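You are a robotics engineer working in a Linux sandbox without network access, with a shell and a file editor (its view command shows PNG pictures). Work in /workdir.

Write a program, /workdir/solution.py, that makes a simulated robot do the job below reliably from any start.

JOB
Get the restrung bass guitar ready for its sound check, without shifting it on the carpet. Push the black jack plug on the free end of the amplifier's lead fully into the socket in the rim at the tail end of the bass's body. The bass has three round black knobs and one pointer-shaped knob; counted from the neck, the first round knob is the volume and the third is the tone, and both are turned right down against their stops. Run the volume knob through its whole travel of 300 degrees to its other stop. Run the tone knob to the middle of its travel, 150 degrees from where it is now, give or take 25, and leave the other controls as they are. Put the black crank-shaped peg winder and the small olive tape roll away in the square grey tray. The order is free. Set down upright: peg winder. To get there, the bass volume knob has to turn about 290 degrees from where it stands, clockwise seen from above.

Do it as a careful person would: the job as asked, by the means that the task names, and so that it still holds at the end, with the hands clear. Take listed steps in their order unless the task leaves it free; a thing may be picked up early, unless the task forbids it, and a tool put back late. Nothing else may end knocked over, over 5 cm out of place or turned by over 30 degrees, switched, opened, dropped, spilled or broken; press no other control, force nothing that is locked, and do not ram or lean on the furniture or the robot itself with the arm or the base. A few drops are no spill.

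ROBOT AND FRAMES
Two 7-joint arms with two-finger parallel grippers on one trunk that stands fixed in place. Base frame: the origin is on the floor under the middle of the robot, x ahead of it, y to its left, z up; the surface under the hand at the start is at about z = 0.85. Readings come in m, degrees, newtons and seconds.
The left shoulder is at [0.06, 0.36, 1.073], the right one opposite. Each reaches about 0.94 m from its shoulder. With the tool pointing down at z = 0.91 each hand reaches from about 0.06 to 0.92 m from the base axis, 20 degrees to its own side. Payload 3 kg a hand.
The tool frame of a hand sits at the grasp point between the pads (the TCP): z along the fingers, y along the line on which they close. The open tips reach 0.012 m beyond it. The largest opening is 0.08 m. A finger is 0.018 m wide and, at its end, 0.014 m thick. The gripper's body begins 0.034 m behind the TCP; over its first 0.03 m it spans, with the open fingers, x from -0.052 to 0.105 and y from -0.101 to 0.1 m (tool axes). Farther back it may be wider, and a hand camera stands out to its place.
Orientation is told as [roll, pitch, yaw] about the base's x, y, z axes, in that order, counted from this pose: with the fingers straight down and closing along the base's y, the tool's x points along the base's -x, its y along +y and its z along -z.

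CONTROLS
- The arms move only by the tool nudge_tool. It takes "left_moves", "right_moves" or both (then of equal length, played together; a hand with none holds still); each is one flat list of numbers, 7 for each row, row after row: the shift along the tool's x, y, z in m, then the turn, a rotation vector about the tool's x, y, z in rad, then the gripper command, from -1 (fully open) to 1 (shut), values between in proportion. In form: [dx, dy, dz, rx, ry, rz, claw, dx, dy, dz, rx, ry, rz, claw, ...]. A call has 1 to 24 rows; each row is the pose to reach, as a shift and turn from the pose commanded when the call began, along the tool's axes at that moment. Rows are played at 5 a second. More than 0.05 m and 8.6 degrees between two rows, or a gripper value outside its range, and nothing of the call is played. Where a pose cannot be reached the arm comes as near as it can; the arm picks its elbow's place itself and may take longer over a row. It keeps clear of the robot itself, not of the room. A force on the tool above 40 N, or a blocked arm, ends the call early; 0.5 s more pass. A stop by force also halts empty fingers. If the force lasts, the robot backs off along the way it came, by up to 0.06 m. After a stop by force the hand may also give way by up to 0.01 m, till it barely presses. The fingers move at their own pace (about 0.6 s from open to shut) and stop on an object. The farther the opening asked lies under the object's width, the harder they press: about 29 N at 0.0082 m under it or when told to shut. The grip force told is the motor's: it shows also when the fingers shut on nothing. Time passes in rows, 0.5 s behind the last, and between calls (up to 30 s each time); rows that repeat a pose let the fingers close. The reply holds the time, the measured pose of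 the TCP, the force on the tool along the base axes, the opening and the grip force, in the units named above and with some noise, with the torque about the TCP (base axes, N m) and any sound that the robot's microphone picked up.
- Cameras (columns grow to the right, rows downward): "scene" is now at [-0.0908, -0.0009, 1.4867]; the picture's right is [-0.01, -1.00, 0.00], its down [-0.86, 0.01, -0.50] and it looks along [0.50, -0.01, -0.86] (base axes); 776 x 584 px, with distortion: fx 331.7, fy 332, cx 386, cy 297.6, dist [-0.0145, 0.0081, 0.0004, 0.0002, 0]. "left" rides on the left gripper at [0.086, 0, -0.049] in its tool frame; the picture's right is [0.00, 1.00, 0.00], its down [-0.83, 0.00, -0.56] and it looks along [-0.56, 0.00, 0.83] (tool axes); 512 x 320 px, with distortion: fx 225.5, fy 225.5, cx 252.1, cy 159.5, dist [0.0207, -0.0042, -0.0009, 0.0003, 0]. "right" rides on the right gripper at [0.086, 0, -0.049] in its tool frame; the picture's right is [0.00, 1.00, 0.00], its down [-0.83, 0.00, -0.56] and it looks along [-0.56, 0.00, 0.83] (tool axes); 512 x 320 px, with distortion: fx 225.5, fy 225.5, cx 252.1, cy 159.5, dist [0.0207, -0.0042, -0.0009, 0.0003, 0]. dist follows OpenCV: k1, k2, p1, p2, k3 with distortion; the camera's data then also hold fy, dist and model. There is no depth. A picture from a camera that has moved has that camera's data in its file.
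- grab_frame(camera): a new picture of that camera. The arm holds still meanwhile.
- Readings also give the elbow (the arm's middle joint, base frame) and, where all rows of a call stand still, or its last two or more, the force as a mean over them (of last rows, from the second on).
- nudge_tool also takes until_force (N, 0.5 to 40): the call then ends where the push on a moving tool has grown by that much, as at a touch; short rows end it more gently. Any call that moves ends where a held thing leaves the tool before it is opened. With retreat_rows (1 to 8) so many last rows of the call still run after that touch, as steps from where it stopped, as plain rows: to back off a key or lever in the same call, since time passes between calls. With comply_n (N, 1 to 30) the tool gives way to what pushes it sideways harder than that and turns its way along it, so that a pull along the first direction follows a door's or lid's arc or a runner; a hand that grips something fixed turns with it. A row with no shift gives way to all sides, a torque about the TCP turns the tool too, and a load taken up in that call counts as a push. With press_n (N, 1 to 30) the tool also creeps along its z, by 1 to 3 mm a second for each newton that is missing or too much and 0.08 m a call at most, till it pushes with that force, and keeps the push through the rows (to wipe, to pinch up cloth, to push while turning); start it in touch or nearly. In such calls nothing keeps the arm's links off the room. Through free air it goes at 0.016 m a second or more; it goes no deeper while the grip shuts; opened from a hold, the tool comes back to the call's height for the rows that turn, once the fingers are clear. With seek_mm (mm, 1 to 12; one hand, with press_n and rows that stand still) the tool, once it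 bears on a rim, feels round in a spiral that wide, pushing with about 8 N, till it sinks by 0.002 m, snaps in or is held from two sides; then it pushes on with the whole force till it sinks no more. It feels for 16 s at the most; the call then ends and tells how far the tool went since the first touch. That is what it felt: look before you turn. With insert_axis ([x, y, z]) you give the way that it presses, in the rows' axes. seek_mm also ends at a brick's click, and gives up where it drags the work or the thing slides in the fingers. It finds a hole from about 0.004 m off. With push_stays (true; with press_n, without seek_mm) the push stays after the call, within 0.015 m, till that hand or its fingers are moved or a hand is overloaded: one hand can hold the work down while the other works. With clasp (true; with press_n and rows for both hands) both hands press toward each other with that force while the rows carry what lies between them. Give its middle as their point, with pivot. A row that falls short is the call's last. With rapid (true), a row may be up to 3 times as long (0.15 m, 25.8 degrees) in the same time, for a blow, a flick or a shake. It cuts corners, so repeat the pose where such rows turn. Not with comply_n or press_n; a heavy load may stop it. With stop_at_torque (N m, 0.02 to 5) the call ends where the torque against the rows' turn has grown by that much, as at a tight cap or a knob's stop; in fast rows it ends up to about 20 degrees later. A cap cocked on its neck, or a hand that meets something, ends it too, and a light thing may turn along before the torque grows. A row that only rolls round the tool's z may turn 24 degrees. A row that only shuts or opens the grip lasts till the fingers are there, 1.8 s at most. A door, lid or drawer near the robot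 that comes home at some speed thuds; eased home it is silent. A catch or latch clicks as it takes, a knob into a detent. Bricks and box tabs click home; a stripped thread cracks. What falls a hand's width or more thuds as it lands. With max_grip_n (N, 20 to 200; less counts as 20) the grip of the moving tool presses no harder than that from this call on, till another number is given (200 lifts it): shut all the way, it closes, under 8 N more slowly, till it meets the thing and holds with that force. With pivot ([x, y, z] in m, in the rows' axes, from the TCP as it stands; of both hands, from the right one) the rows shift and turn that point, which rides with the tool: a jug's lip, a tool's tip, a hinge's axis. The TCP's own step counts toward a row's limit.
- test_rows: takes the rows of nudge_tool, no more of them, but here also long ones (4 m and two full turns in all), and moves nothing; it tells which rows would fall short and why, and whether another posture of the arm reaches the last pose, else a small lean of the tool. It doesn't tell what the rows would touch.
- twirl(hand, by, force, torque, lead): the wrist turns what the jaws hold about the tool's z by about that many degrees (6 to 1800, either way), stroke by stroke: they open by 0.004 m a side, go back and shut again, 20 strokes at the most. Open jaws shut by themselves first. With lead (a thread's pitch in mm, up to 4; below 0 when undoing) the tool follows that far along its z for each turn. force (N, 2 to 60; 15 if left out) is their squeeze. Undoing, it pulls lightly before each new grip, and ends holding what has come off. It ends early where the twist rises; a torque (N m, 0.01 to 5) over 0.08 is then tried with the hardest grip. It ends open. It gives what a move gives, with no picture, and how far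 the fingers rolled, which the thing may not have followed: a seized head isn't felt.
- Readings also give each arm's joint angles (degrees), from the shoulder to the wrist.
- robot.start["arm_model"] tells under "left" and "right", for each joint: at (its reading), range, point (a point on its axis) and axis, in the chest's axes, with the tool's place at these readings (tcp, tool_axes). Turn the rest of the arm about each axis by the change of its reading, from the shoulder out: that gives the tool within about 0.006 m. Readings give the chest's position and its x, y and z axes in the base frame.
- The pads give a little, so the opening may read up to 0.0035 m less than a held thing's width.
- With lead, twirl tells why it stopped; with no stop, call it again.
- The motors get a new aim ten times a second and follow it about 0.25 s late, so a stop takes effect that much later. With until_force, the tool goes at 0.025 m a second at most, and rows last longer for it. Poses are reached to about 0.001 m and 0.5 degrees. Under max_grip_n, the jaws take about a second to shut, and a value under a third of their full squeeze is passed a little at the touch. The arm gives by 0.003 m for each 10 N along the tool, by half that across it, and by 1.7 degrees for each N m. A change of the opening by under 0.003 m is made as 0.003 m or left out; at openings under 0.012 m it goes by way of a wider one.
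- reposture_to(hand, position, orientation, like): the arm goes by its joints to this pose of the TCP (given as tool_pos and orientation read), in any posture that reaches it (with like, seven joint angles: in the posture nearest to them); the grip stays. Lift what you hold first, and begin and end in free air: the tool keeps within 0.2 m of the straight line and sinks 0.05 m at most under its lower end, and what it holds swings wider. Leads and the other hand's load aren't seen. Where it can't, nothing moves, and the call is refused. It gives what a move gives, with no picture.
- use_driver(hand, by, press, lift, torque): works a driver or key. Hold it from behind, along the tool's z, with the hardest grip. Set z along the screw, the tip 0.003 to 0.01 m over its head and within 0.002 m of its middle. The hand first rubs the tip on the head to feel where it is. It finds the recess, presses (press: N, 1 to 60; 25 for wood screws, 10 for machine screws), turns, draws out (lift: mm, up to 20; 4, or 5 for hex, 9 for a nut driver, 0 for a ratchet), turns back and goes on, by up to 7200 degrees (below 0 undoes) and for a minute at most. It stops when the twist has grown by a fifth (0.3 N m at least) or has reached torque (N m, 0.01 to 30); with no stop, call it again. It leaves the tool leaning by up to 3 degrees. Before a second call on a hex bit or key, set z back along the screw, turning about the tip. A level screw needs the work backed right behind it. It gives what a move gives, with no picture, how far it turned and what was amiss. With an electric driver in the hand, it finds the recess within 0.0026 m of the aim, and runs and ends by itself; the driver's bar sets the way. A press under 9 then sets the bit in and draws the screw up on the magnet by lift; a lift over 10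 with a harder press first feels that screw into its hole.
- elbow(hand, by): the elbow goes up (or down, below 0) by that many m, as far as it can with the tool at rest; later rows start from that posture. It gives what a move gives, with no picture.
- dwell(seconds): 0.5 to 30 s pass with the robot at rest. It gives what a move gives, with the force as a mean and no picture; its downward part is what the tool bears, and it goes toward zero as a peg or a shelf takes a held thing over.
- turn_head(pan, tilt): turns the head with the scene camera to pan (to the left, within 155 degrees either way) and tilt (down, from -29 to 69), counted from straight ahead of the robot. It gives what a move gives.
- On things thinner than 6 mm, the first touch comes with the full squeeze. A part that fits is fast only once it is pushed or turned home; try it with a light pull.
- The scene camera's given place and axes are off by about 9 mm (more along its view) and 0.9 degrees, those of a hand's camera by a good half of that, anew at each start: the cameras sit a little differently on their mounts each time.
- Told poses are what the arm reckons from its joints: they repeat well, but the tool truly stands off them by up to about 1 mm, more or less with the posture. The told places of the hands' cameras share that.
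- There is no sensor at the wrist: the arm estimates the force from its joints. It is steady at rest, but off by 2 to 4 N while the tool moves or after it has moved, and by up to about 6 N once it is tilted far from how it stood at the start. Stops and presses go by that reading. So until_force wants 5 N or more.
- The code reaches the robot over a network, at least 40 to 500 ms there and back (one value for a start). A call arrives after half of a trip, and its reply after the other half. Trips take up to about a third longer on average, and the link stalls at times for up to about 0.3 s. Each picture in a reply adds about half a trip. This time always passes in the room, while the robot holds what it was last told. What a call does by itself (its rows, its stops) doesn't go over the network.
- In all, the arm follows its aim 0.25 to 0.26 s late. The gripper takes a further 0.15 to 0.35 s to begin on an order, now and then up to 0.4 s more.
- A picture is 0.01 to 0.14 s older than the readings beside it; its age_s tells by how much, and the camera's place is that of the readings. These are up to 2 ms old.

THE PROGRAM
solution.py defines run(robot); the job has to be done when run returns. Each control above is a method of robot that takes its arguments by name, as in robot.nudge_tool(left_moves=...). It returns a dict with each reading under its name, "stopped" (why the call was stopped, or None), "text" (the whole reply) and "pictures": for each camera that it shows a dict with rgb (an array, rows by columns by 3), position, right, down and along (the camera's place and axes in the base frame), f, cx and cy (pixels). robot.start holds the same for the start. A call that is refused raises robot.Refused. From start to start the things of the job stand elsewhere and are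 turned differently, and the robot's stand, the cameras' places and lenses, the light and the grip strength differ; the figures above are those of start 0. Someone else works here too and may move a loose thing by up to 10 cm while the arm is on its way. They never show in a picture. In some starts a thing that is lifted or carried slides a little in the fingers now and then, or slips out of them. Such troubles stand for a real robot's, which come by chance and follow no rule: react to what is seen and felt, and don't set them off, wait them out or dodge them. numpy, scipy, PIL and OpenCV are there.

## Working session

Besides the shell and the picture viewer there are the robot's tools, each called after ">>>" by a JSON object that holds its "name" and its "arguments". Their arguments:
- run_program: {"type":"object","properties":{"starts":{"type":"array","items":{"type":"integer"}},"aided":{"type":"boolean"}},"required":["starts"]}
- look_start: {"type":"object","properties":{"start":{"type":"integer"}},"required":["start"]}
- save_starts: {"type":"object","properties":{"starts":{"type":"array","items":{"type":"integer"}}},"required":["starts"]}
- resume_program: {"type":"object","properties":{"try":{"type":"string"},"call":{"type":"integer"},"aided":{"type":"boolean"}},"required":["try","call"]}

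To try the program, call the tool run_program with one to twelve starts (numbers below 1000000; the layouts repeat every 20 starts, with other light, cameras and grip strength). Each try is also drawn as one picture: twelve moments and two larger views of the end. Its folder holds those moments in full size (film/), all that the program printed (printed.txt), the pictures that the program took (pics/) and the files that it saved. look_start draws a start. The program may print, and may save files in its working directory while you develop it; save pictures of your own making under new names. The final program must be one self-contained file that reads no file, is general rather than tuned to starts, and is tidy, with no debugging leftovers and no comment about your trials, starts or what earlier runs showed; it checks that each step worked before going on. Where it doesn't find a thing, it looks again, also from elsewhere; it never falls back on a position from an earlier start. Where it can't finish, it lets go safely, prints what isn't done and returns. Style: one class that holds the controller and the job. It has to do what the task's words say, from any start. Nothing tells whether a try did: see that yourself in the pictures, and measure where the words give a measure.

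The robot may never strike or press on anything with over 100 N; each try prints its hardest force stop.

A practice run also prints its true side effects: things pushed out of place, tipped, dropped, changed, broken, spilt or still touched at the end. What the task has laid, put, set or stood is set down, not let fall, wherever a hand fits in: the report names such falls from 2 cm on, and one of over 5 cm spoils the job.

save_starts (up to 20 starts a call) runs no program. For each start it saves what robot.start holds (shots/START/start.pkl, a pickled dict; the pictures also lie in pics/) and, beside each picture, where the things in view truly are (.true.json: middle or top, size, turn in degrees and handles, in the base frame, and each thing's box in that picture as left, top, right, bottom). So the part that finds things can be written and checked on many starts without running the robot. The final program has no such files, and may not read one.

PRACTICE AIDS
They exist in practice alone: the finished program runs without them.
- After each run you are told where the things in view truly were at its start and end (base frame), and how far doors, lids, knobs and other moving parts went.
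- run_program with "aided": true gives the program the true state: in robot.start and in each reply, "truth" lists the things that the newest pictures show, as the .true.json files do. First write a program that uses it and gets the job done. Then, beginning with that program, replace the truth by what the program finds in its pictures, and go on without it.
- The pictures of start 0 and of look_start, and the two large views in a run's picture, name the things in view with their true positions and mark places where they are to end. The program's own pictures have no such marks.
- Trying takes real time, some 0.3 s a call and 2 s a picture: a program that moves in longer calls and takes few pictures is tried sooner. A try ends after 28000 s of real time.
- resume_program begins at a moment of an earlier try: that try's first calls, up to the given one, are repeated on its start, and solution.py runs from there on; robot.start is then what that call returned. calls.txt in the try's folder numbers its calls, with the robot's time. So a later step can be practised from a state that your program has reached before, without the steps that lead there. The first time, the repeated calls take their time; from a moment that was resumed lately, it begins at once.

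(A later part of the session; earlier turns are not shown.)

>>> {"name": "run_program", "arguments": {"starts": [200,201,202,204,206,208,211,212,213,214,216,219]}}

```text
start 200: the program ran to its end; ended at 265 s after 137 calls; force stops 0; side effects: none; picture: runs/051_start200/film.png
truly, at the start (base frame, m): black jack plug middle [0.583, -0.4, 0.856], turned -90.0 degrees; bass guitar middle [0.566, 0.244, 0.911], turned 38.0 degrees; bass volume knob middle [0.675, -0.101, 0.904], turned to 0.0 degrees (shut 0.0, open 300.0); bass tone knob middle [0.684, -0.187, 0.898], turned to 0.0 degrees (shut 0.0, open 300.0); peg winder middle [0.498, -0.457, 0.887], turned -111.0 degrees; grey tray top [0.38, -0.478, 0.854], turned -26.0 degrees; olive masking tape roll middle [0.561, -0.729, 0.859], turned 15.0 degrees; pickup selector switch middle [0.508, 0.132, 0.927], turned to 0.0 degrees (shut -22.0, open 22.0); grey tray middle [0.38, -0.478, 0.862], turned -26.0 degrees; bass boost knob middle [0.684, -0.144, 0.901], turned to 20.0 degrees (shut 0.0, open 300.0); filter pointer knob middle [0.668, -0.225, 0.894], turned to 135.0 degrees (shut 0.0, open 150.0)
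truly, at the end (base frame, m): black jack plug middle [0.73, -0.257, 0.868], turned 38.0 degrees; bass guitar middle [0.567, 0.244, 0.911], turned 38.0 degrees; bass volume knob middle [0.675, -0.101, 0.904], turned to 299.5 degrees (shut 0.0, open 300.0); bass tone knob middle [0.684, -0.187, 0.898], turned to 150.9 degrees (shut 0.0, open 300.0); peg winder middle [0.396, -0.467, 0.891], turned -26.0 degrees; grey tray top [0.38, -0.478, 0.854], turned -26.0 degrees; olive masking tape roll middle [0.372, -0.495, 0.863], turned 64.0 degrees; filter pointer knob middle [0.668, -0.225, 0.894], turned to 135.0 degrees (shut 0.0, open 150.0); bass boost knob middle [0.684, -0.144, 0.901], turned to 20.0 degrees (shut 0.0, open 300.0); contact cleaner spray button middle [0.929, -0.114, 0.974], slid to -0.0 (shut 0.0, open 0.003); instrument lead middle [0.716, -0.41, 0.887]; contact cleaner can middle [0.929, -0.114, 0.907], turned -70.0 degrees; silver jack plug middle [0.808, -0.576, 1.053], turned -90.0 degrees; purple guitar pick middle [0.943, 0.008, 1.007], turned -90.0 degrees; copper desoldering braid middle [0.843, -0.029, 0.853]; black guitar pick middle [0.949, 0.026, 1.006], turned 110.0 degrees
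truly, parts that move: bass volume knob turns from 0 (shut) to 300 (open) degrees: 0 at the start, 0 to 299.5 on the way, 299.5 at the end; bass tone knob turns from 0 (shut) to 300 (open) degrees: 0 at the start, 0 to 150.9 on the way, 150.9 at the end; pickup selector switch turns from -22 (shut) to 22 (open) degrees: 0 at the start, 0 to 0 on the way, 0 at the end; bass boost knob turns from 0 (shut) to 300 (open) degrees: 20 at the start, 20 to 20 on the way, 20 at the end; filter pointer knob turns from 0 (shut) to 150 (open) degrees: 135 at the start, 135 to 135 on the way, 135 at the end; amplifier volume knob turns from 0 (shut) to 300 (open) degrees: 0 at the start, 0 to 0 on the way, 0 at the end; amplifier power switch turns from -22 (shut) to 22 (open) degrees: -22 at the start, -22 to -22 on the way, -22 at the end; contact cleaner spray button slides from 0 (shut) to 3 (open) mm: -0 at the start, -0 to -0 on the way, -0 at the end

start 201: the program ran to its end; ended at 228 s after 133 calls; force stops 0; side effects: none; picture: runs/051_start201/film.png
truly, at the start (base frame, m): black jack plug middle [0.583, -0.35, 0.856], turned -90.0 degrees; bass guitar middle [0.567, 0.294, 0.911], turned 38.0 degrees; bass volume knob middle [0.675, -0.052, 0.904], turned to 0.0 degrees (shut 0.0, open 300.0); bass tone knob middle [0.684, -0.137, 0.898], turned to 0.0 degrees (shut 0.0, open 300.0); peg winder middle [0.512, -0.539, 0.887], turned 160.0 degrees; grey tray top [0.361, -0.426, 0.854], turned -16.0 degrees; olive masking tape roll middle [0.609, -0.44, 0.859], turned 68.0 degrees; pickup selector switch middle [0.508, 0.182, 0.927], turned to 0.0 degrees (shut -22.0, open 22.0); bass boost knob middle [0.684, -0.095, 0.901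], turned to 20.0 degrees (shut 0.0, open 300.0); filter pointer knob middle [0.668, -0.176, 0.894], turned to 135.0 degrees (shut 0.0, open 150.0); green guitar pick middle [0.93, 0.084, 1.006], turned -70.0 degrees; purple guitar pick middle [0.943, 0.057, 1.007], turned -90.0 degrees; black guitar pick middle [0.949, 0.075, 1.006], turned 110.0 degrees; yoghurt cup middle [0.791, 0.149, 0.877], turned -15.0 degrees; contact cleaner spray button middle [0.929, -0.064, 0.974], slid to -0.0 (shut 0.0, open 0.003); grey tray middle [0.361, -0.426, 0.862], turned -16.0 degrees
truly, at the end (base frame, m): black jack plug middle [0.73, -0.207, 0.868], turned 38.0 degrees; bass guitar middle [0.567, 0.294, 0.911], turned 38.0 degrees; bass volume knob middle [0.675, -0.052, 0.904], turned to 300.0 degrees (shut 0.0, open 300.0); bass tone knob middle [0.684, -0.138, 0.898], turned to 150.4 degrees (shut 0.0, open 300.0); peg winder middle [0.37, -0.453, 0.891], turned 162.0 degrees; grey tray top [0.361, -0.426, 0.854], turned -16.0 degrees; olive masking tape roll middle [0.366, -0.409, 0.863], turned 112.0 degrees; filter pointer knob middle [0.667, -0.176, 0.894], turned to 135.0 degrees (shut 0.0, open 150.0); bass boost knob middle [0.684, -0.095, 0.901], turned to 20.0 degrees (shut 0.0, open 300.0); contact cleaner spray button middle [0.929, -0.064, 0.974], slid to -0.0 (shut 0.0, open 0.003); instrument lead middle [0.715, -0.36, 0.887]; contact cleaner can middle [0.929, -0.064, 0.907], turned -70.0 degrees; silver jack plug middle [0.808, -0.526, 1.053], turned -90.0 degrees; purple guitar pick middle [0.943, 0.057, 1.007], turned -90.0 degrees; copper desoldering braid middle [0.843, 0.021, 0.853]; green guitar pick middle [0.93, 0.084, 1.006], turned -70.0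 degrees
truly, parts that move: bass volume knob turns from 0 (shut) to 300 (open) degrees: 0 at the start, 0 to 300 on the way, 300 at the end; bass tone knob turns from 0 (shut) to 300 (open) degrees: 0 at the start, 0 to 150.5 on the way, 150.4 at the end; pickup selector switch turns from -22 (shut) to 22 (open) degrees: 0 at the start, 0 to 0 on the way, 0 at the end; bass boost knob turns from 0 (shut) to 300 (open) degrees: 20 at the start, 20 to 20 on the way, 20 at the end; filter pointer knob turns from 0 (shut) to 150 (open) degrees: 135 at the start, 135 to 135 on the way, 135 at the end; contact cleaner spray button slides from 0 (shut) to 3 (open) mm: -0 at the start, -0 to -0 on the way, -0 at the end; amplifier power switch turns from -22 (shut) to 22 (open) degrees: -22 at the start, -22 to -22 on the way, -22 at the end; amplifier volume knob turns from 0 (shut) to 300 (open) degrees: 0 at the start, 0 to 0 on the way, 0 at the end

start 202: the program ran to its end; ended at 247 s after 147 calls; force stops 0; side effects: none; picture: runs/051_start202/film.png
truly, at the start (base frame, m): black jack plug middle [0.633, -0.4, 0.856], turned -90.0 degrees; bass guitar middle [0.617, 0.244, 0.911], turned 38.0 degrees; bass volume knob middle [0.725, -0.102, 0.904], turned to 0.0 degrees (shut 0.0, open 300.0); bass tone knob middle [0.734, -0.187, 0.898], turned to 0.0 degrees (shut 0.0, open 300.0); peg winder middle [0.516, -0.648, 0.887], turned -163.0 degrees; grey tray top [0.485, -0.537, 0.854], turned 37.0 degrees; olive masking tape roll middle [0.401, -0.727, 0.859], turned 46.0 degrees; pickup selector switch middle [0.558, 0.132, 0.927], turned to 0.0 degrees (shut -22.0, open 22.0); bass boost knob middle [0.734, -0.145, 0.901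], turned to 20.0 degrees (shut 0.0, open 300.0); grey tray middle [0.485, -0.537, 0.862], turned 37.0 degrees
truly, at the end (base frame, m): black jack plug middle [0.78, -0.257, 0.868], turned 38.0 degrees; bass guitar middle [0.617, 0.244, 0.911], turned 38.0 degrees; bass volume knob middle [0.725, -0.102, 0.904], turned to 299.4 degrees (shut 0.0, open 300.0); bass tone knob middle [0.734, -0.188, 0.898], turned to 150.1 degrees (shut 0.0, open 300.0); peg winder middle [0.494, -0.553, 0.891], turned -142.0 degrees; grey tray top [0.485, -0.537, 0.854], turned 37.0 degrees; olive masking tape roll middle [0.475, -0.523, 0.863], turned 2.0 degrees; filter pointer knob middle [0.718, -0.226, 0.894], turned to 135.0 degrees (shut 0.0, open 150.0); bass boost knob middle [0.734, -0.145, 0.901], turned to 20.0 degrees (shut 0.0, open 300.0); contact cleaner spray button middle [0.979, -0.114, 0.974], slid to -0.0 (shut 0.0, open 0.003); instrument lead middle [0.768, -0.405, 0.887]; contact cleaner can middle [0.979, -0.114, 0.907], turned -70.0 degrees; purple guitar pick middle [0.993, 0.007, 1.007], turned -90.0 degrees; copper desoldering braid middle [0.893, -0.029, 0.853]; green guitar pick middle [0.98, 0.034, 1.006], turned -70.0 degrees; black guitar pick middle [0.999, 0.025, 1.006], turned 110.0 degrees
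truly, parts that move: bass volume knob turns from 0 (shut) to 300 (open) degrees: 0 at the start, 0 to 299.4 on the way, 299.4 at the end; bass tone knob turns from 0 (shut) to 300 (open) degrees: 0 at the start, 0 to 150.3 on the way, 150.1 at the end; pickup selector switch turns from -22 (shut) to 22 (open) degrees: 0 at the start, 0 to 0 on the way, 0 at the end; bass boost knob turns from 0 (shut) to 300 (open) degrees: 20 at the start, 20 to 20 on the way, 20 at the end; amplifier volume knob turns from 0 (shut) to 300 (open) degrees: 0 at the start, 0 to 0 on the way, 0 at the end; filter pointer knob turns from 0 (shut) to 150 (open) degrees: 135 at the start, 135 to 135 on the way, 135 at the end; contact cleaner spray button slides from 0 (shut) to 3 (open) mm: -0 at the start, -0 to -0 on the way, -0 at the end; preamp switch turns from -22 (shut) to 22 (open) degrees: 22 at the start, 22 to 22 on the way, 22 at the end

start 204: the program ran to its end; ended at 246 s after 133 calls; force stops 0; side effects: none; picture: runs/051_start204/film.png
truly, at the start (base frame, m): black jack plug middle [0.633, -0.4, 0.856], turned -90.0 degrees; bass guitar middle [0.617, 0.244, 0.911], turned 38.0 degrees; bass volume knob middle [0.725, -0.102, 0.904], turned to 0.0 degrees (shut 0.0, open 300.0); bass tone knob middle [0.734, -0.187, 0.898], turned to 0.0 degrees (shut 0.0, open 300.0); peg winder middle [0.408, -0.469, 0.887], turned -141.0 degrees; grey tray top [0.466, -0.603, 0.854], turned 130.0 degrees; olive masking tape roll middle [0.451, -0.77, 0.859], turned -168.0 degrees; pickup selector switch middle [0.558, 0.132, 0.927], turned to 0.0 degrees (shut -22.0, open 22.0)
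truly, at the end (base frame, m): black jack plug middle [0.78, -0.257, 0.868], turned 38.0 degrees; bass guitar middle [0.617, 0.244, 0.911], turned 38.0 degrees; bass volume knob middle [0.725, -0.102, 0.904], turned to 299.4 degrees (shut 0.0, open 300.0); bass tone knob middle [0.734, -0.187, 0.898], turned to 150.3 degrees (shut 0.0, open 300.0); peg winder middle [0.483, -0.594, 0.891], turned -51.0 degrees; grey tray top [0.466, -0.603, 0.854], turned 130.0 degrees; olive masking tape roll middle [0.452, -0.614, 0.863], turned -131.0 degrees; filter pointer knob middle [0.718, -0.226, 0.894], turned to 135.0 degrees (shut 0.0, open 150.0); bass boost knob middle [0.734, -0.145, 0.901], turned to 20.0 degrees (shut 0.0, open 300.0); contact cleaner spray button middle [0.979, -0.114, 0.974], slid to -0.0 (shut 0.0, open 0.003); instrument lead middle [0.766, -0.408, 0.887]; contact cleaner can middle [0.979, -0.114, 0.907], turned -70.0 degrees; silver jack plug middle [0.858, -0.576, 1.053], turned -90.0 degrees; purple guitar pick middle [0.993, 0.007, 1.007], turned -90.0 degrees; copper desoldering braid middle [0.893, -0.029, 0.853]; green guitar pick middle [0.98, 0.034, 1.006], turned -70.0 degrees
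truly, parts that move: bass volume knob turns from 0 (shut) to 300 (open) degrees: 0 at the start, 0 to 299.4 on the way, 299.4 at the end; bass tone knob turns from 0 (shut) to 300 (open) degrees: 0 at the start, 0 to 150.3 on the way, 150.3 at the end; pickup selector switch turns from -22 (shut) to 22 (open) degrees: 0 at the start, 0 to 0 on the way, 0 at the end; amplifier volume knob turns from 0 (shut) to 300 (open) degrees: 0 at the start, 0 to 0 on the way, 0 at the end; filter pointer knob turns from 0 (shut) to 150 (open) degrees: 135 at the start, 135 to 135 on the way, 135 at the end; bass boost knob turns from 0 (shut) to 300 (open) degrees: 20 at the start, 20 to 20 on the way, 20 at the end; preamp switch turns from -22 (shut) to 22 (open) degrees: 22 at the start, 22 to 22 on the way, 22 at the end; contact cleaner spray button slides from 0 (shut) to 3 (open) mm: -0 at the start, -0 to -0 on the way, -0 at the end

start 206: the program ran to its end; ended at 284 s after 133 calls; force stops 0; side effects: none; picture: runs/051_start206/film.png
truly, at the start (base frame, m): black jack plug middle [0.633, -0.4, 0.856], turned -90.0 degrees; bass guitar middle [0.617, 0.244, 0.911], turned 38.0 degrees; bass volume knob middle [0.725, -0.102, 0.904], turned to 0.0 degrees (shut 0.0, open 300.0); bass tone knob middle [0.734, -0.187, 0.898], turned to 0.0 degrees (shut 0.0, open 300.0); peg winder middle [0.5, -0.444, 0.887], turned 60.0 degrees; grey tray top [0.404, -0.719, 0.854], turned -150.0 degrees; olive masking tape roll middle [0.66, -0.655, 0.859], turned 83.0 degrees; grey tray middle [0.404, -0.719, 0.862], turned -150.0 degrees
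truly, at the end (base frame, m): black jack plug middle [0.78, -0.257, 0.868], turned 38.0 degrees; bass guitar middle [0.617, 0.244, 0.911], turned 38.0 degrees; bass volume knob middle [0.725, -0.102, 0.904], turned to 300.0 degrees (shut 0.0, open 300.0); bass tone knob middle [0.734, -0.187, 0.898], turned to 150.4 degrees (shut 0.0, open 300.0); peg winder middle [0.421, -0.73, 0.891], turned 30.0 degrees; olive masking tape roll middle [0.396, -0.702, 0.863], turned 8.0 degrees; filter pointer knob middle [0.717, -0.226, 0.894], turned to 135.0 degrees (shut 0.0, open 150.0); bass boost knob middle [0.734, -0.145, 0.901], turned to 20.0 degrees (shut 0.0, open 300.0); instrument lead middle [0.767, -0.406, 0.887]; contact cleaner can middle [0.979, -0.114, 0.907], turned -70.0 degrees; silver jack plug middle [0.858, -0.576, 1.053], turned -90.0 degrees; purple guitar pick middle [0.993, 0.007, 1.007], turned -90.0 degrees; copper desoldering braid middle [0.893, -0.029, 0.853]; green guitar pick middle [0.98, 0.034, 1.006], turned -70.0 degrees; desoldering wick spool middle [0.974, -0.047, 0.867], turned 40.0 degrees; amplifier volume knob middle [0.87, -0.622, 1.053], turned to 0.0 degrees (shut 0.0, open 300.0)
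truly, parts that move: bass volume knob turns from 0 (shut) to 300 (open) degrees: 0 at the start, 0 to 300 on the way, 300 at the end; bass tone knob turns from 0 (shut) to 300 (open) degrees: 0 at the start, 0 to 150.6 on the way, 150.4 at the end; amplifier volume knob turns from 0 (shut) to 300 (open) degrees: 0 at the start, 0 to 0 on the way, 0 at the end; filter pointer knob turns from 0 (shut) to 150 (open) degrees: 135 at the start, 135 to 135 on the way, 135 at the end; bass boost knob turns from 0 (shut) to 300 (open) degrees: 20 at the start, 20 to 20 on the way, 20 at the end; pickup selector switch turns from -22 (shut) to 22 (open) degrees: 0 at the start, 0 to 0 on the way, 0 at the end; preamp switch turns from -22 (shut) to 22 (open) degrees: 22 at the start, 22 to 22 on the way, 22 at the end

start 208: the program ran to its end; ended at 258 s after 152 calls; force stops 0; side effects: none; picture: runs/051_start208/film.png
truly, at the start (base frame, m): black jack plug middle [0.583, -0.4, 0.856], turned -90.0 degrees; bass guitar middle [0.566, 0.244, 0.911], turned 38.0 degrees; bass volume knob middle [0.675, -0.101, 0.904], turned to 0.0 degrees (shut 0.0, open 300.0); bass tone knob middle [0.684, -0.187, 0.898], turned to 0.0 degrees (shut 0.0, open 300.0); peg winder middle [0.662, -0.442, 0.887], turned 68.0 degrees; grey tray top [0.455, -0.724, 0.854], turned -27.0 degrees; olive masking tape roll middle [0.54, -0.62, 0.859], turned 107.0 degrees; pickup selector switch middle [0.508, 0.132, 0.927], turned to 0.0 degrees (shut -22.0, open 22.0); bass boost knob middle [0.684, -0.144, 0.901], turned to 20.0 degrees (shut 0.0, open 300.0); filter pointer knob middle [0.668, -0.225, 0.894], turned to 135.0 degrees (shut 0.0, open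 150.0); instrument lead middle [0.655, -0.423, 0.886]; pot nut spanner middle [0.58, -0.575, 0.851], turned -88.0 degrees
truly, at the end (base frame, m): black jack plug middle [0.73, -0.257, 0.868], turned 38.0 degrees; bass guitar middle [0.567, 0.244, 0.911], turned 38.0 degrees; bass volume knob middle [0.675, -0.101, 0.904], turned to 299.5 degrees (shut 0.0, open 300.0); bass tone knob middle [0.684, -0.187, 0.898], turned to 150.7 degrees (shut 0.0, open 300.0); peg winder middle [0.439, -0.736, 0.891], turned 150.0 degrees; grey tray top [0.455, -0.724, 0.854], turned -27.0 degrees; olive masking tape roll middle [0.463, -0.708, 0.863], turned 124.0 degrees; filter pointer knob middle [0.668, -0.225, 0.894], turned to 135.0 degrees (shut 0.0, open 150.0); bass boost knob middle [0.684, -0.144, 0.901], turned to 20.0 degrees (shut 0.0, open 300.0); contact cleaner spray button middle [0.929, -0.114, 0.974], slid to -0.0 (shut 0.0, open 0.003); instrument lead middle [0.719, -0.406, 0.887]; contact cleaner can middle [0.929, -0.114, 0.907], turned -70.0 degrees; silver jack plug middle [0.808, -0.576, 1.053], turned -90.0 degrees; purple guitar pick middle [0.943, 0.008, 1.007], turned -90.0 degrees; copper desoldering braid middle [0.843, -0.029, 0.853]; black guitar pick middle [0.949, 0.026, 1.006], turned 110.0 degrees
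truly, parts that move: bass volume knob turns from 0 (shut) to 300 (open) degrees: 0 at the start, 0 to 299.5 on the way, 299.5 at the end; bass tone knob turns from 0 (shut) to 300 (open) degrees: 0 at the start, 0 to 150.7 on the way, 150.7 at the end; pickup selector switch turns from -22 (shut) to 22 (open) degrees: 0 at the start, 0 to 0 on the way, 0 at the end; bass boost knob turns from 0 (shut) to 300 (open) degrees: 20 at the start, 20 to 20 on the way, 20 at the end; filter pointer knob turns from 0 (shut) to 150 (open) degrees: 135 at the start, 135 to 135 on the way, 135 at the end; amplifier volume knob turns from 0 (shut) to 300 (open) degrees: 0 at the start, 0 to 0 on the way, 0 at the end; amplifier power switch turns from -22 (shut) to 22 (open) degrees: -22 at the start, -22 to -22 on the way, -22 at the end; contact cleaner spray button slides from 0 (shut) to 3 (open) mm: -0 at the start, -0 to -0 on the way, -0 at the end

start 211: the program ran to its end; ended at 326 s after 204 calls; force stops 0; side effects: none; picture: runs/051_start211/film.png
truly, at the start (base frame, m): black jack plug middle [0.583, -0.4, 0.856], turned -90.0 degrees; bass guitar middle [0.566, 0.244, 0.911], turned 38.0 degrees; bass volume knob middle [0.675, -0.101, 0.904], turned to 0.0 degrees (shut 0.0, open 300.0); bass tone knob middle [0.684, -0.187, 0.898], turned to 0.0 degrees (shut 0.0, open 300.0); peg winder middle [0.374, -0.674, 0.887], turned -13.0 degrees; grey tray top [0.416, -0.532, 0.854], turned 92.0 degrees; olive masking tape roll middle [0.445, -0.743, 0.859], turned 46.0 degrees; pickup selector switch middle [0.508, 0.132, 0.927], turned to 0.0 degrees (shut -22.0, open 22.0); bass boost knob middle [0.684, -0.144, 0.901],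 turned to 20.0 degrees (shut 0.0, open 300.0); filter pointer knob middle [0.668, -0.225, 0.894], turned to 135.0 degrees (shut 0.0, open 150.0); grey tray middle [0.416, -0.532, 0.862], turned 92.0 degrees; green guitar pick middle [0.93, 0.034, 1.006], turned -70.0 degrees
truly, at the end (base frame, m): black jack plug middle [0.73, -0.257, 0.868], turned 38.0 degrees; bass guitar middle [0.567, 0.244, 0.911], turned 38.0 degrees; bass volume knob middle [0.675, -0.101, 0.904], turned to 299.7 degrees (shut 0.0, open 300.0); bass tone knob middle [0.684, -0.187, 0.898], turned to 150.7 degrees (shut 0.0, open 300.0); peg winder middle [0.433, -0.534, 0.891], turned -86.0 degrees; grey tray top [0.416, -0.532, 0.854], turned 92.0 degrees; olive masking tape roll middle [0.397, -0.531, 0.863], turned 48.0 degrees; filter pointer knob middle [0.668, -0.226, 0.894], turned to 135.0 degrees (shut 0.0, open 150.0); bass boost knob middle [0.684, -0.144, 0.901], turned to 20.0 degrees (shut 0.0, open 300.0); instrument lead middle [0.718, -0.405, 0.887]; contact cleaner can middle [0.929, -0.114, 0.907], turned -70.0 degrees; silver jack plug middle [0.808, -0.576, 1.053], turned -90.0 degrees; purple guitar pick middle [0.943, 0.008, 1.007], turned -90.0 degrees; copper desoldering braid middle [0.843, -0.029, 0.853]; green guitar pick middle [0.93, 0.034, 1.006], turned -70.0 degrees; black guitar pick middle [0.949, 0.026, 1.006], turned 110.0 degrees
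truly, parts that move: bass volume knob turns from 0 (shut) to 300 (open) degrees: 0 at the start, 0 to 300 on the way, 299.7 at the end; bass tone knob turns from 0 (shut) to 300 (open) degrees: 0 at the start, 0 to 150.7 on the way, 150.7 at the end; pickup selector switch turns from -22 (shut) to 22 (open) degrees: 0 at the start, 0 to 0 on the way, 0 at the end; bass boost knob turns from 0 (shut) to 300 (open) degrees: 20 at the start, 20 to 20 on the way, 20 at the end; filter pointer knob turns from 0 (shut) to 150 (open) degrees: 135 at the start, 135 to 135 on the way, 135 at the end; amplifier volume knob turns from 0 (shut) to 300 (open) degrees: 0 at the start, 0 to 0 on the way, 0 at the end; amplifier power switch turns from -22 (shut) to 22 (open) degrees: -22 at the start, -22 to -22 on the way, -22 at the end; preamp switch turns from -22 (shut) to 22 (open) degrees: 22 at the start, 22 to 22 on the way, 22 at the end

start 212: the program ran to its end; ended at 226 s after 133 calls; force stops 0; side effects: none; picture: runs/051_start212/film.png
truly, at the start (base frame, m): black jack plug middle [0.583, -0.3, 0.856], turned -90.0 degrees; bass guitar middle [0.566, 0.344, 0.911], turned 38.0 degrees; bass volume knob middle [0.675, -0.001, 0.904], turned to 0.0 degrees (shut 0.0, open 300.0); bass tone knob middle [0.684, -0.087, 0.898], turned to 0.0 degrees (shut 0.0, open 300.0); peg winder middle [0.443, -0.644, 0.887], turned 81.0 degrees; grey tray top [0.356, -0.457, 0.854], turned 69.0 degrees; olive masking tape roll middle [0.341, -0.716, 0.859], turned 162.0 degrees; pickup selector switch middle [0.508, 0.232, 0.927], turned to 0.0 degrees (shut -22.0, open 22.0); bass boost knob middle [0.684, -0.044, 0.901], turned to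 20.0 degrees (shut 0.0, open 300.0); filter pointer knob middle [0.668, -0.125, 0.894], turned to 135.0 degrees (shut 0.0, open 150.0); grey tray middle [0.356, -0.457, 0.862], turned 69.0 degrees; silver jack plug middle [0.808, -0.476, 1.053], turned -90.0 degrees
truly, at the end (base frame, m): black jack plug middle [0.73, -0.157, 0.868], turned 38.0 degrees; bass guitar middle [0.567, 0.344, 0.911], turned 38.0 degrees; bass volume knob middle [0.675, -0.001, 0.904], turned to 300.0 degrees (shut 0.0, open 300.0); bass tone knob middle [0.684, -0.087, 0.898], turned to 150.3 degrees (shut 0.0, open 300.0); peg winder middle [0.351, -0.441, 0.891], turned 55.0 degrees; grey tray top [0.356, -0.457, 0.854], turned 69.0 degrees; olive masking tape roll middle [0.373, -0.464, 0.863], turned 141.0 degrees; filter pointer knob middle [0.668, -0.125, 0.894], turned to 135.0 degrees (shut 0.0, open 150.0); bass boost knob middle [0.684, -0.044, 0.901], turned to 20.0 degrees (shut 0.0, open 300.0); contact cleaner spray button middle [0.929, -0.014, 0.974], slid to -0.0 (shut 0.0, open 0.003); instrument lead middle [0.717, -0.306, 0.887]; contact cleaner can middle [0.929, -0.014, 0.907], turned -70.0 degrees; silver jack plug middle [0.808, -0.476, 1.053], turned -90.0 degrees; purple guitar pick middle [0.943, 0.108, 1.007], turned -90.0 degrees; copper desoldering braid middle [0.843, 0.071, 0.853]; black guitar pick middle [0.949, 0.126, 1.006], turned 110.0 degrees
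truly, parts that move: bass volume knob turns from 0 (shut) to 300 (open) degrees: 0 at the start, 0 to 300 on the way, 300 at the end; bass tone knob turns from 0 (shut) to 300 (open) degrees: 0 at the start, 0 to 150.3 on the way, 150.3 at the end; pickup selector switch turns from -22 (shut) to 22 (open) degrees: 0 at the start, 0 to 0 on the way, 0 at the end; bass boost knob turns from 0 (shut) to 300 (open) degrees: 20 at the start, 20 to 20 on the way, 20 at the end; filter pointer knob turns from 0 (shut) to 150 (open) degrees: 135 at the start, 135 to 135 on the way, 135 at the end; amplifier volume knob turns from 0 (shut) to 300 (open) degrees: 0 at the start, 0 to 0 on the way, 0 at the end; amplifier power switch turns from -22 (shut) to 22 (open) degrees: -22 at the start, -22 to -22 on the way, -22 at the end; contact cleaner spray button slides from 0 (shut) to 3 (open) mm: -0 at the start, -0 to -0 on the way, -0 at the end

start 213: the program ran to its end; ended at 248 s after 133 calls; force stops 0; side effects: none; picture: runs/051_start213/film.png
truly, at the start (base frame, m): black jack plug middle [0.583, -0.35, 0.856], turned -90.0 degrees; bass guitar middle [0.567, 0.294, 0.911], turned 38.0 degrees; bass volume knob middle [0.675, -0.052, 0.904], turned to 0.0 degrees (shut 0.0, open 300.0); bass tone knob middle [0.684, -0.137, 0.898], turned to 0.0 degrees (shut 0.0, open 300.0); peg winder middle [0.621, -0.468, 0.887], turned -179.0 degrees; grey tray top [0.373, -0.644, 0.854], turned -136.0 degrees; olive masking tape roll middle [0.527, -0.789, 0.859], turned -124.0 degrees; pickup selector switch middle [0.508, 0.182, 0.927], turned to 0.0 degrees (shut -22.0, open 22.0)
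truly, at the end (base frame, m): black jack plug middle [0.73, -0.208, 0.868], turned 38.0 degrees; bass guitar middle [0.568, 0.294, 0.911], turned 38.0 degrees; bass volume knob middle [0.675, -0.052, 0.904], turned to 299.4 degrees (shut 0.0, open 300.0); bass tone knob middle [0.684, -0.138, 0.898], turned to 150.2 degrees (shut 0.0, open 300.0); peg winder middle [0.378, -0.664, 0.891], turned -151.0 degrees; olive masking tape roll middle [0.359, -0.632, 0.863], turned -169.0 degrees; filter pointer knob middle [0.668, -0.176, 0.894], turned to 135.0 degrees (shut 0.0, open 150.0); bass boost knob middle [0.684, -0.095, 0.901], turned to 20.0 degrees (shut 0.0, open 300.0); contact cleaner spray button middle [0.929, -0.064, 0.974], slid to -0.0 (shut 0.0, open 0.003); instrument lead middle [0.717, -0.356, 0.887]; contact cleaner can middle [0.929, -0.064, 0.907], turned -70.0 degrees; silver jack plug middle [0.808, -0.526, 1.053], turned -90.0 degrees; purple guitar pick middle [0.943, 0.057, 1.007], turned -90.0 degrees; copper desoldering braid middle [0.843, 0.021, 0.853]; black guitar pick middle [0.949, 0.075, 1.006], turned 110.0 degrees; green guitar pick middle [0.93, 0.084, 1.006], turned -70.0 degrees
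truly, parts that move: bass volume knob turns from 0 (shut) to 300 (open) degrees: 0 at the start, 0 to 299.4 on the way, 299.4 at the end; bass tone knob turns from 0 (shut) to 300 (open) degrees: 0 at the start, 0 to 150.2 on the way, 150.2 at the end; pickup selector switch turns from -22 (shut) to 22 (open) degrees: 0 at the start, 0 to 0 on the way, 0 at the end; amplifier power switch turns from -22 (shut) to 22 (open) degrees: -22 at the start, -22 to -22 on the way, -22 at the end; amplifier volume knob turns from 0 (shut) to 300 (open) degrees: 0 at the start, 0 to 0 on the way, 0 at the end; filter pointer knob turns from 0 (shut) to 150 (open) degrees: 135 at the start, 135 to 135 on the way, 135 at the end; bass boost knob turns from 0 (shut) to 300 (open) degrees: 20 at the start, 20 to 20 on the way, 20 at the end; contact cleaner spray button slides from 0 (shut) to 3 (open) mm: -0 at the start, -0 to -0 on the way, -0 at the end

start 214: the program ran to its end; ended at 273 s after 138 calls; force stops 0; side effects: none; picture: runs/051_start214/film.png
truly, at the start (base frame, m): black jack plug middle [0.533, -0.45, 0.856], turned -90.0 degrees; bass guitar middle [0.516, 0.194, 0.911], turned 38.0 degrees; bass volume knob middle [0.625, -0.151, 0.904], turned to 0.0 degrees (shut 0.0, open 300.0); bass tone knob middle [0.634, -0.237, 0.898], turned to 0.0 degrees (shut 0.0, open 300.0); peg winder middle [0.492, -0.665, 0.887], turned -176.0 degrees; grey tray top [0.412, -0.557, 0.854], turned -123.0 degrees; olive masking tape roll middle [0.415, -0.738, 0.859], turned 132.0 degrees; green guitar pick middle [0.88, -0.016, 1.006], turned -70.0 degrees; grey tray middle [0.412, -0.557, 0.862], turned -123.0 degrees; bass boost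 knob middle [0.634, -0.194, 0.901], turned to 20.0 degrees (shut 0.0, open 300.0); purple guitar pick middle [0.893, -0.042, 1.007], turned -90.0 degrees; black guitar pick middle [0.899, -0.024, 1.006], turned 110.0 degrees; instrument lead middle [0.604, -0.469, 0.886]; fibre shim middle [0.901, 0.038, 1.009], turned -80.0 degrees; filter pointer knob middle [0.618, -0.275, 0.894], turned to 135.0 degrees (shut 0.0, open 150.0); yoghurt cup middle [0.741, 0.049, 0.877], turned -15.0 degrees
truly, at the end (base frame, m): black jack plug middle [0.68, -0.307, 0.868], turned 38.0 degrees; bass guitar middle [0.517, 0.194, 0.911], turned 38.0 degrees; bass volume knob middle [0.625, -0.151, 0.904], turned to 298.9 degrees (shut 0.0, open 300.0); bass tone knob middle [0.634, -0.237, 0.898], turned to 150.1 degrees (shut 0.0, open 300.0); peg winder middle [0.413, -0.576, 0.891], turned -153.0 degrees; grey tray top [0.412, -0.557, 0.854], turned -123.0 degrees; olive masking tape roll middle [0.397, -0.547, 0.863], turned 99.0 degrees; filter pointer knob middle [0.618, -0.275, 0.894], turned to 135.0 degrees (shut 0.0, open 150.0); bass boost knob middle [0.634, -0.194, 0.901], turned to 20.0 degrees (shut 0.0, open 300.0); instrument lead middle [0.668, -0.455, 0.887]; contact cleaner can middle [0.879, -0.164, 0.907], turned -70.0 degrees; silver jack plug middle [0.758, -0.626, 1.053], turned -90.0 degrees; purple guitar pick middle [0.893, -0.042, 1.007], turned -90.0 degrees; copper desoldering braid middle [0.793, -0.079, 0.853]; black guitar pick middle [0.899, -0.024, 1.006], turned 110.0 degrees; green guitar pick middle [0.88, -0.016, 1.006], turned -70.0 degrees
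truly, parts that move: bass volume knob turns from 0 (shut) to 300 (open) degrees: 0 at the start, 0 to 299.3 on the way, 298.9 at the end; bass tone knob turns from 0 (shut) to 300 (open) degrees: 0 at the start, 0 to 150.1 on the way, 150.1 at the end; bass boost knob turns from 0 (shut) to 300 (open) degrees: 20 at the start, 20 to 20 on the way, 20 at the end; filter pointer knob turns from 0 (shut) to 150 (open) degrees: 135 at the start, 135 to 135 on the way, 135 at the end; amplifier power switch turns from -22 (shut) to 22 (open) degrees: -22 at the start, -22 to -22 on the way, -22 at the end; amplifier volume knob turns from 0 (shut) to 300 (open) degrees: 0 at the start, 0 to 0 on the way, 0 at the end; pickup selector switch turns from -22 (shut) to 22 (open) degrees: 0 at the start, 0 to 0 on the way, 0 at the end; contact cleaner spray button slides from 0 (shut) to 3 (open) mm: -0 at the start, -0 to -0 on the way, -0 at the end

start 216: the program ran to its end; ended at 342 s after 189 calls; force stops 0; side effects: none; picture: runs/051_start216/film.png
truly, at the start (base frame, m): black jack plug middle [0.683, -0.4, 0.856], turned -90.0 degrees; bass guitar middle [0.666, 0.244, 0.911], turned 38.0 degrees; bass volume knob middle [0.775, -0.101, 0.904], turned to 0.0 degrees (shut 0.0, open 300.0); bass tone knob middle [0.784, -0.187, 0.898], turned to 0.0 degrees (shut 0.0, open 300.0); peg winder middle [0.683, -0.487, 0.887], turned 39.0 degrees; grey tray top [0.469, -0.537, 0.854], turned 24.0 degrees; olive masking tape roll middle [0.441, -0.68, 0.859], turned 99.0 degrees; pickup selector switch middle [0.608, 0.132, 0.927], turned to 0.0 degrees (shut -22.0, open 22.0); grey tray middle [0.469, -0.537, 0.862], turned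 24.0 degrees
truly, at the end (base frame, m): black jack plug middle [0.83, -0.257, 0.868], turned 38.0 degrees; bass guitar middle [0.667, 0.244, 0.911], turned 38.0 degrees; bass volume knob middle [0.775, -0.102, 0.904], turned to 299.4 degrees (shut 0.0, open 300.0); bass tone knob middle [0.784, -0.187, 0.898], turned to 150.5 degrees (shut 0.0, open 300.0); peg winder middle [0.484, -0.551, 0.891], turned 24.0 degrees; grey tray top [0.469, -0.537, 0.854], turned 24.0 degrees; olive masking tape roll middle [0.463, -0.521, 0.863], turned 33.0 degrees; filter pointer knob middle [0.768, -0.226, 0.894], turned to 135.0 degrees (shut 0.0, open 150.0); bass boost knob middle [0.784, -0.145, 0.901], turned to 20.0 degrees (shut 0.0, open 300.0); instrument lead middle [0.818, -0.414, 0.887]; contact cleaner can middle [1.029, -0.114, 0.907], turned -70.0 degrees; silver jack plug middle [0.908, -0.576, 1.053], turned -90.0 degrees; purple guitar pick middle [1.043, 0.008, 1.007], turned -90.0 degrees; copper desoldering braid middle [0.943, -0.029, 0.853]; green guitar pick middle [1.03, 0.034, 1.006], turned -70.0 degrees; black guitar pick middle [1.049, 0.026, 1.006], turned 110.0 degrees
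truly, parts that move: bass volume knob turns from 0 (shut) to 300 (open) degrees: 0 at the start, 0 to 299.4 on the way, 299.4 at the end; bass tone knob turns from 0 (shut) to 300 (open) degrees: 0 at the start, 0 to 150.5 on the way, 150.5 at the end; pickup selector switch turns from -22 (shut) to 22 (open) degrees: 0 at the start, 0 to 0 on the way, 0 at the end; amplifier volume knob turns from 0 (shut) to 300 (open) degrees: 0 at the start, 0 to 0 on the way, 0 at the end; filter pointer knob turns from 0 (shut) to 150 (open) degrees: 135 at the start, 135 to 135 on the way, 135 at the end; bass boost knob turns from 0 (shut) to 300 (open) degrees: 20 at the start, 20 to 20 on the way, 20 at the end; preamp switch turns from -22 (shut) to 22 (open) degrees: 22 at the start, 22 to 22 on the way, 22 at the end

start 219: the program ran to its end; ended at 224 s after 133 calls; force stops 0; side effects: none; picture: runs/051_start219/film.png
truly, at the start (base frame, m): black jack plug middle [0.633, -0.35, 0.856], turned -90.0 degrees; bass guitar middle [0.617, 0.294, 0.911], turned 38.0 degrees; bass volume knob middle [0.725, -0.052, 0.904], turned to 0.0 degrees (shut 0.0, open 300.0); bass tone knob middle [0.734, -0.137, 0.898], turned to 0.0 degrees (shut 0.0, open 300.0); peg winder middle [0.573, -0.688, 0.887], turned 166.0 degrees; grey tray top [0.405, -0.536, 0.854], turned -32.0 degrees; olive masking tape roll middle [0.584, -0.726, 0.859], turned -93.0 degrees; grey tray middle [0.405, -0.536, 0.862], turned -32.0 degrees; pickup selector switch middle [0.558, 0.182, 0.927], turned to 0.0 degrees (shut -22.0, open 22.0)
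truly, at the end (base frame, m): black jack plug middle [0.78, -0.207, 0.868], turned 38.0 degrees; bass guitar middle [0.617, 0.294, 0.911], turned 38.0 degrees; bass volume knob middle [0.725, -0.052, 0.904], turned to 300.0 degrees (shut 0.0, open 300.0); bass tone knob middle [0.734, -0.137, 0.898], turned to 150.5 degrees (shut 0.0, open 300.0); peg winder middle [0.406, -0.518, 0.891], turned 162.0 degrees; grey tray top [0.405, -0.536, 0.854], turned -32.0 degrees; olive masking tape roll middle [0.402, -0.555, 0.863], turned -128.0 degrees; filter pointer knob middle [0.717, -0.176, 0.894], turned to 135.0 degrees (shut 0.0, open 150.0); bass boost knob middle [0.734, -0.095, 0.901], turned to 20.0 degrees (shut 0.0, open 300.0); instrument lead middle [0.768, -0.355, 0.887]; contact cleaner can middle [0.979, -0.064, 0.907], turned -70.0 degrees; silver jack plug middle [0.858, -0.526, 1.053], turned -90.0 degrees; purple guitar pick middle [0.993, 0.057, 1.007], turned -90.0 degrees; copper desoldering braid middle [0.893, 0.021, 0.853]; black guitar pick middle [0.999, 0.075, 1.006], turned 110.0 degrees; green guitar pick middle [0.98, 0.084, 1.006], turned -70.0 degrees
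truly, parts that move: bass volume knob turns from 0 (shut) to 300 (open) degrees: 0 at the start, 0 to 300 on the way, 300 at the end; bass tone knob turns from 0 (shut) to 300 (open) degrees: 0 at the start, 0 to 150.6 on the way, 150.5 at the end; pickup selector switch turns from -22 (shut) to 22 (open) degrees: 0 at the start, 0 to 0 on the way, 0 at the end; amplifier volume knob turns from 0 (shut) to 300 (open) degrees: 0 at the start, 0 to 0 on the way, 0 at the end; filter pointer knob turns from 0 (shut) to 150 (open) degrees: 135 at the start, 135 to 135 on the way, 135 at the end; bass boost knob turns from 0 (shut) to 300 (open) degrees: 20 at the start, 20 to 20 on the way, 20 at the end; preamp switch turns from -22 (shut) to 22 (open) degrees: 22 at the start, 22 to 22 on the way, 22 at the end
```

```bash
cd /workdir/dev; cmp /workdir/dev/final_051.py /workdir/solution.py && echo same; python3 calls.py 051_start201 051_start202 051_start208 051_start211 051_start216 051_start200 051_start214; cat calls.py; cat row.py
```

```text
same
201 ..P.P.P.P.Pt.P.P...Pt.P.....P.Pt.P.P...Pt.P.....P.P.P..P.....................................P..P.P..P..P.P..P.P...............P.P...
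202 ..P.P.P.P.Pt.P.P..P.P.P.Pt.P.P...Pt.P.....P.Pt.P.P...Pt.P.....P.P.P..P.....................................P..P.P..P..P.P..P.P...............P.P...
208 ..P.P.P.P.Pt.P.P..P.P.P.Pt.P.P...Pt.P.....P.Pt.P.P...Pt.P.....P.P.P..P..........................................P..P.P..P..P.P..P.P...............P.P...
211 ..P.P.P.P.Pt.P.P...Pt.P.....P.Pt.P.P...P.....P.P.P.Pt.P.P...Pt.P.....P.P.P..P.............................................P..P.P..P..P.P..P.P.......P..P..P.P..P.P.......P..P..P.P..P.P...............P.P...
216 ..P.P.P.P.Pt.P.P...Pt.P.....P.Pt.P.P...Pt.P.....P.P.P..P.....................................P..P.P..P..P.P..P.P...............P.P..P..P..P.P..P.P........P..P..P.P..P.P...............P.P...
200 ..P.P.P.P.Pt.P.P...Pt.P.....P.Pt.P.P...Pt.P.....P.P.P..P.........................................P..P.P..P..P.P..P.P...............P.P...
214 ..P.P.P.P.Pt.P.P...Pt.P.....P.Pt.P.P...Pt.P.....P.P.P..P..........................................P..P.P..P..P.P..P.P...............P.P...
import sys,re
for run in sys.argv[1:]:
    out=''
    for l in open(f'/workdir/runs/{run}/calls.txt'):
        c='.' if 'nudge' in l else 'P' if 'grab' in l else 't' if 'test_rows' in l else '?'
        if 'stop_at_torque' in l: c='S'
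        elif 'max_grip_n' in l: c='G'
        elif 'press_n' in l: c='!'
        elif 'until_force' in l: c='u'
        elif 'left_moves' in l: c='l'
        out+=c
    print(run[-3:],out)
import cv2,numpy as np,glob,sys
def row(run,idx):
    fs=sorted(glob.glob(f'/workdir/runs/{run}/pics/*_right.png')); ims=[]
    for k in idx:
        f=fs[k]; im=cv2.resize(cv2.imread(f),(384,240)); cv2.putText(im,run[-3:]+' %d '%k+f.split('/')[-1][:3],(4,16),0,0.55,(0,0,255),2); ims.append(im)
    return ims
ims=[]
for a in sys.argv[1:]:
    r,i=a.split(':'); ims+=row(r,[int(x) for x in i.split(',')])
while len(ims)%4: ims.append(np.zeros_like(ims[0]))
cv2.imwrite('/tmp/m.png',np.vstack([np.hstack(ims[i:i+4]) for i in range(0,len(ims),4)]))
```

```bash
cd /workdir; ls; ls -d */051_* 2>/dev/null; wc solution.py
```

```text
__pycache__
dev
pics
runs
shots
solution.py
start0
runs/051_start200
runs/051_start201
runs/051_start202
runs/051_start204
runs/051_start206
runs/051_start208
runs/051_start211
runs/051_start212
runs/051_start213
runs/051_start214
runs/051_start216
runs/051_start219
 1192  7757 65801 solution.py
```

```bash
cd /workdir/runs; for s in 202 208 211 216; do echo == $s; cat 051_start$s/printed.txt; ls 051_start$s; ls 051_start$s/pics | grep png | tr '\n' ' '; echo; done; cd /workdir/dev; python3 row.py 051_start202:4,5,6,7,8,9,10,11 051_start208:4,5,6,7,8,9,10,11; cp /tmp/m.png /tmp/m1.png
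```

```text
== 202
calls.txt
film
film.png
pics
printed.txt
solution.py
000_left.png 000_right.png 000_scene.png 003_right.png 006_right.png 008_right.png 011_right.png 013_right.png 017_right.png 020_right.png 023_right.png 026_right.png 028_right.png 030_right.png 034_right.png 036_right.png 041_right.png 045_right.png 052_right.png 055_right.png 058_right.png 061_right.png 065_right.png 069_right.png 077_right.png 079_right.png 082_right.png 086_right.png 133_right.png 136_right.png 139_right.png 142_right.png 146_right.png 148_right.png 152_right.png 154_right.png 172_right.png 175_right.png 
== 208
calls.txt
film
film.png
pics
printed.txt
solution.py
000_left.png 000_right.png 000_scene.png 003_right.png 006_right.png 008_right.png 011_right.png 013_right.png 017_right.png 020_right.png 023_right.png 026_right.png 028_right.png 031_right.png 034_right.png 037_right.png 042_right.png 045_right.png 053_right.png 055_right.png 059_right.png 061_right.png 066_right.png 069_right.png 076_right.png 079_right.png 082_right.png 086_right.png 138_right.png 141_right.png 144_right.png 147_right.png 151_right.png 153_right.png 156_right.png 159_right.png 177_right.png 179_right.png 
== 211
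calls.txt
film
film.png
pics
printed.txt
solution.py
000_left.png 000_right.png 000_scene.png 003_right.png 006_right.png 008_right.png 011_right.png 013_right.png 017_right.png 020_right.png 024_right.png 028_right.png 035_right.png 038_right.png 041_right.png 043_right.png 048_right.png 056_right.png 058_right.png 060_right.png 063_right.png 067_right.png 069_right.png 074_right.png 077_right.png 084_right.png 087_right.png 090_right.png 094_right.png 148_right.png 152_right.png 154_right.png 157_right.png 161_right.png 164_right.png 167_right.png 169_right.png 178_right.png 182_right.png 185_right.png 187_right.png 191_right.png 193_right.png 201_right.png 205_right.png 208_right.png 210_right.png 214_right.png 216_right.png 234_right.png 236_right.png 
== 216
calls.txt
film
film.png
pics
printed.txt
solution.py
000_left.png 000_right.png 000_scene.png 004_right.png 006_right.png 009_right.png 011_right.png 014_right.png 018_right.png 021_right.png 026_right.png 029_right.png 036_right.png 039_right.png 042_right.png 044_right.png 049_right.png 053_right.png 060_right.png 063_right.png 065_right.png 069_right.png 116_right.png 120_right.png 122_right.png 126_right.png 130_right.png 132_right.png 135_right.png 137_right.png 156_right.png 158_right.png 162_right.png 165_right.png 169_right.png 171_right.png 174_right.png 176_right.png 186_right.png 190_right.png 193_right.png 195_right.png 199_right.png 201_right.png 219_right.png 221_right.png 
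```

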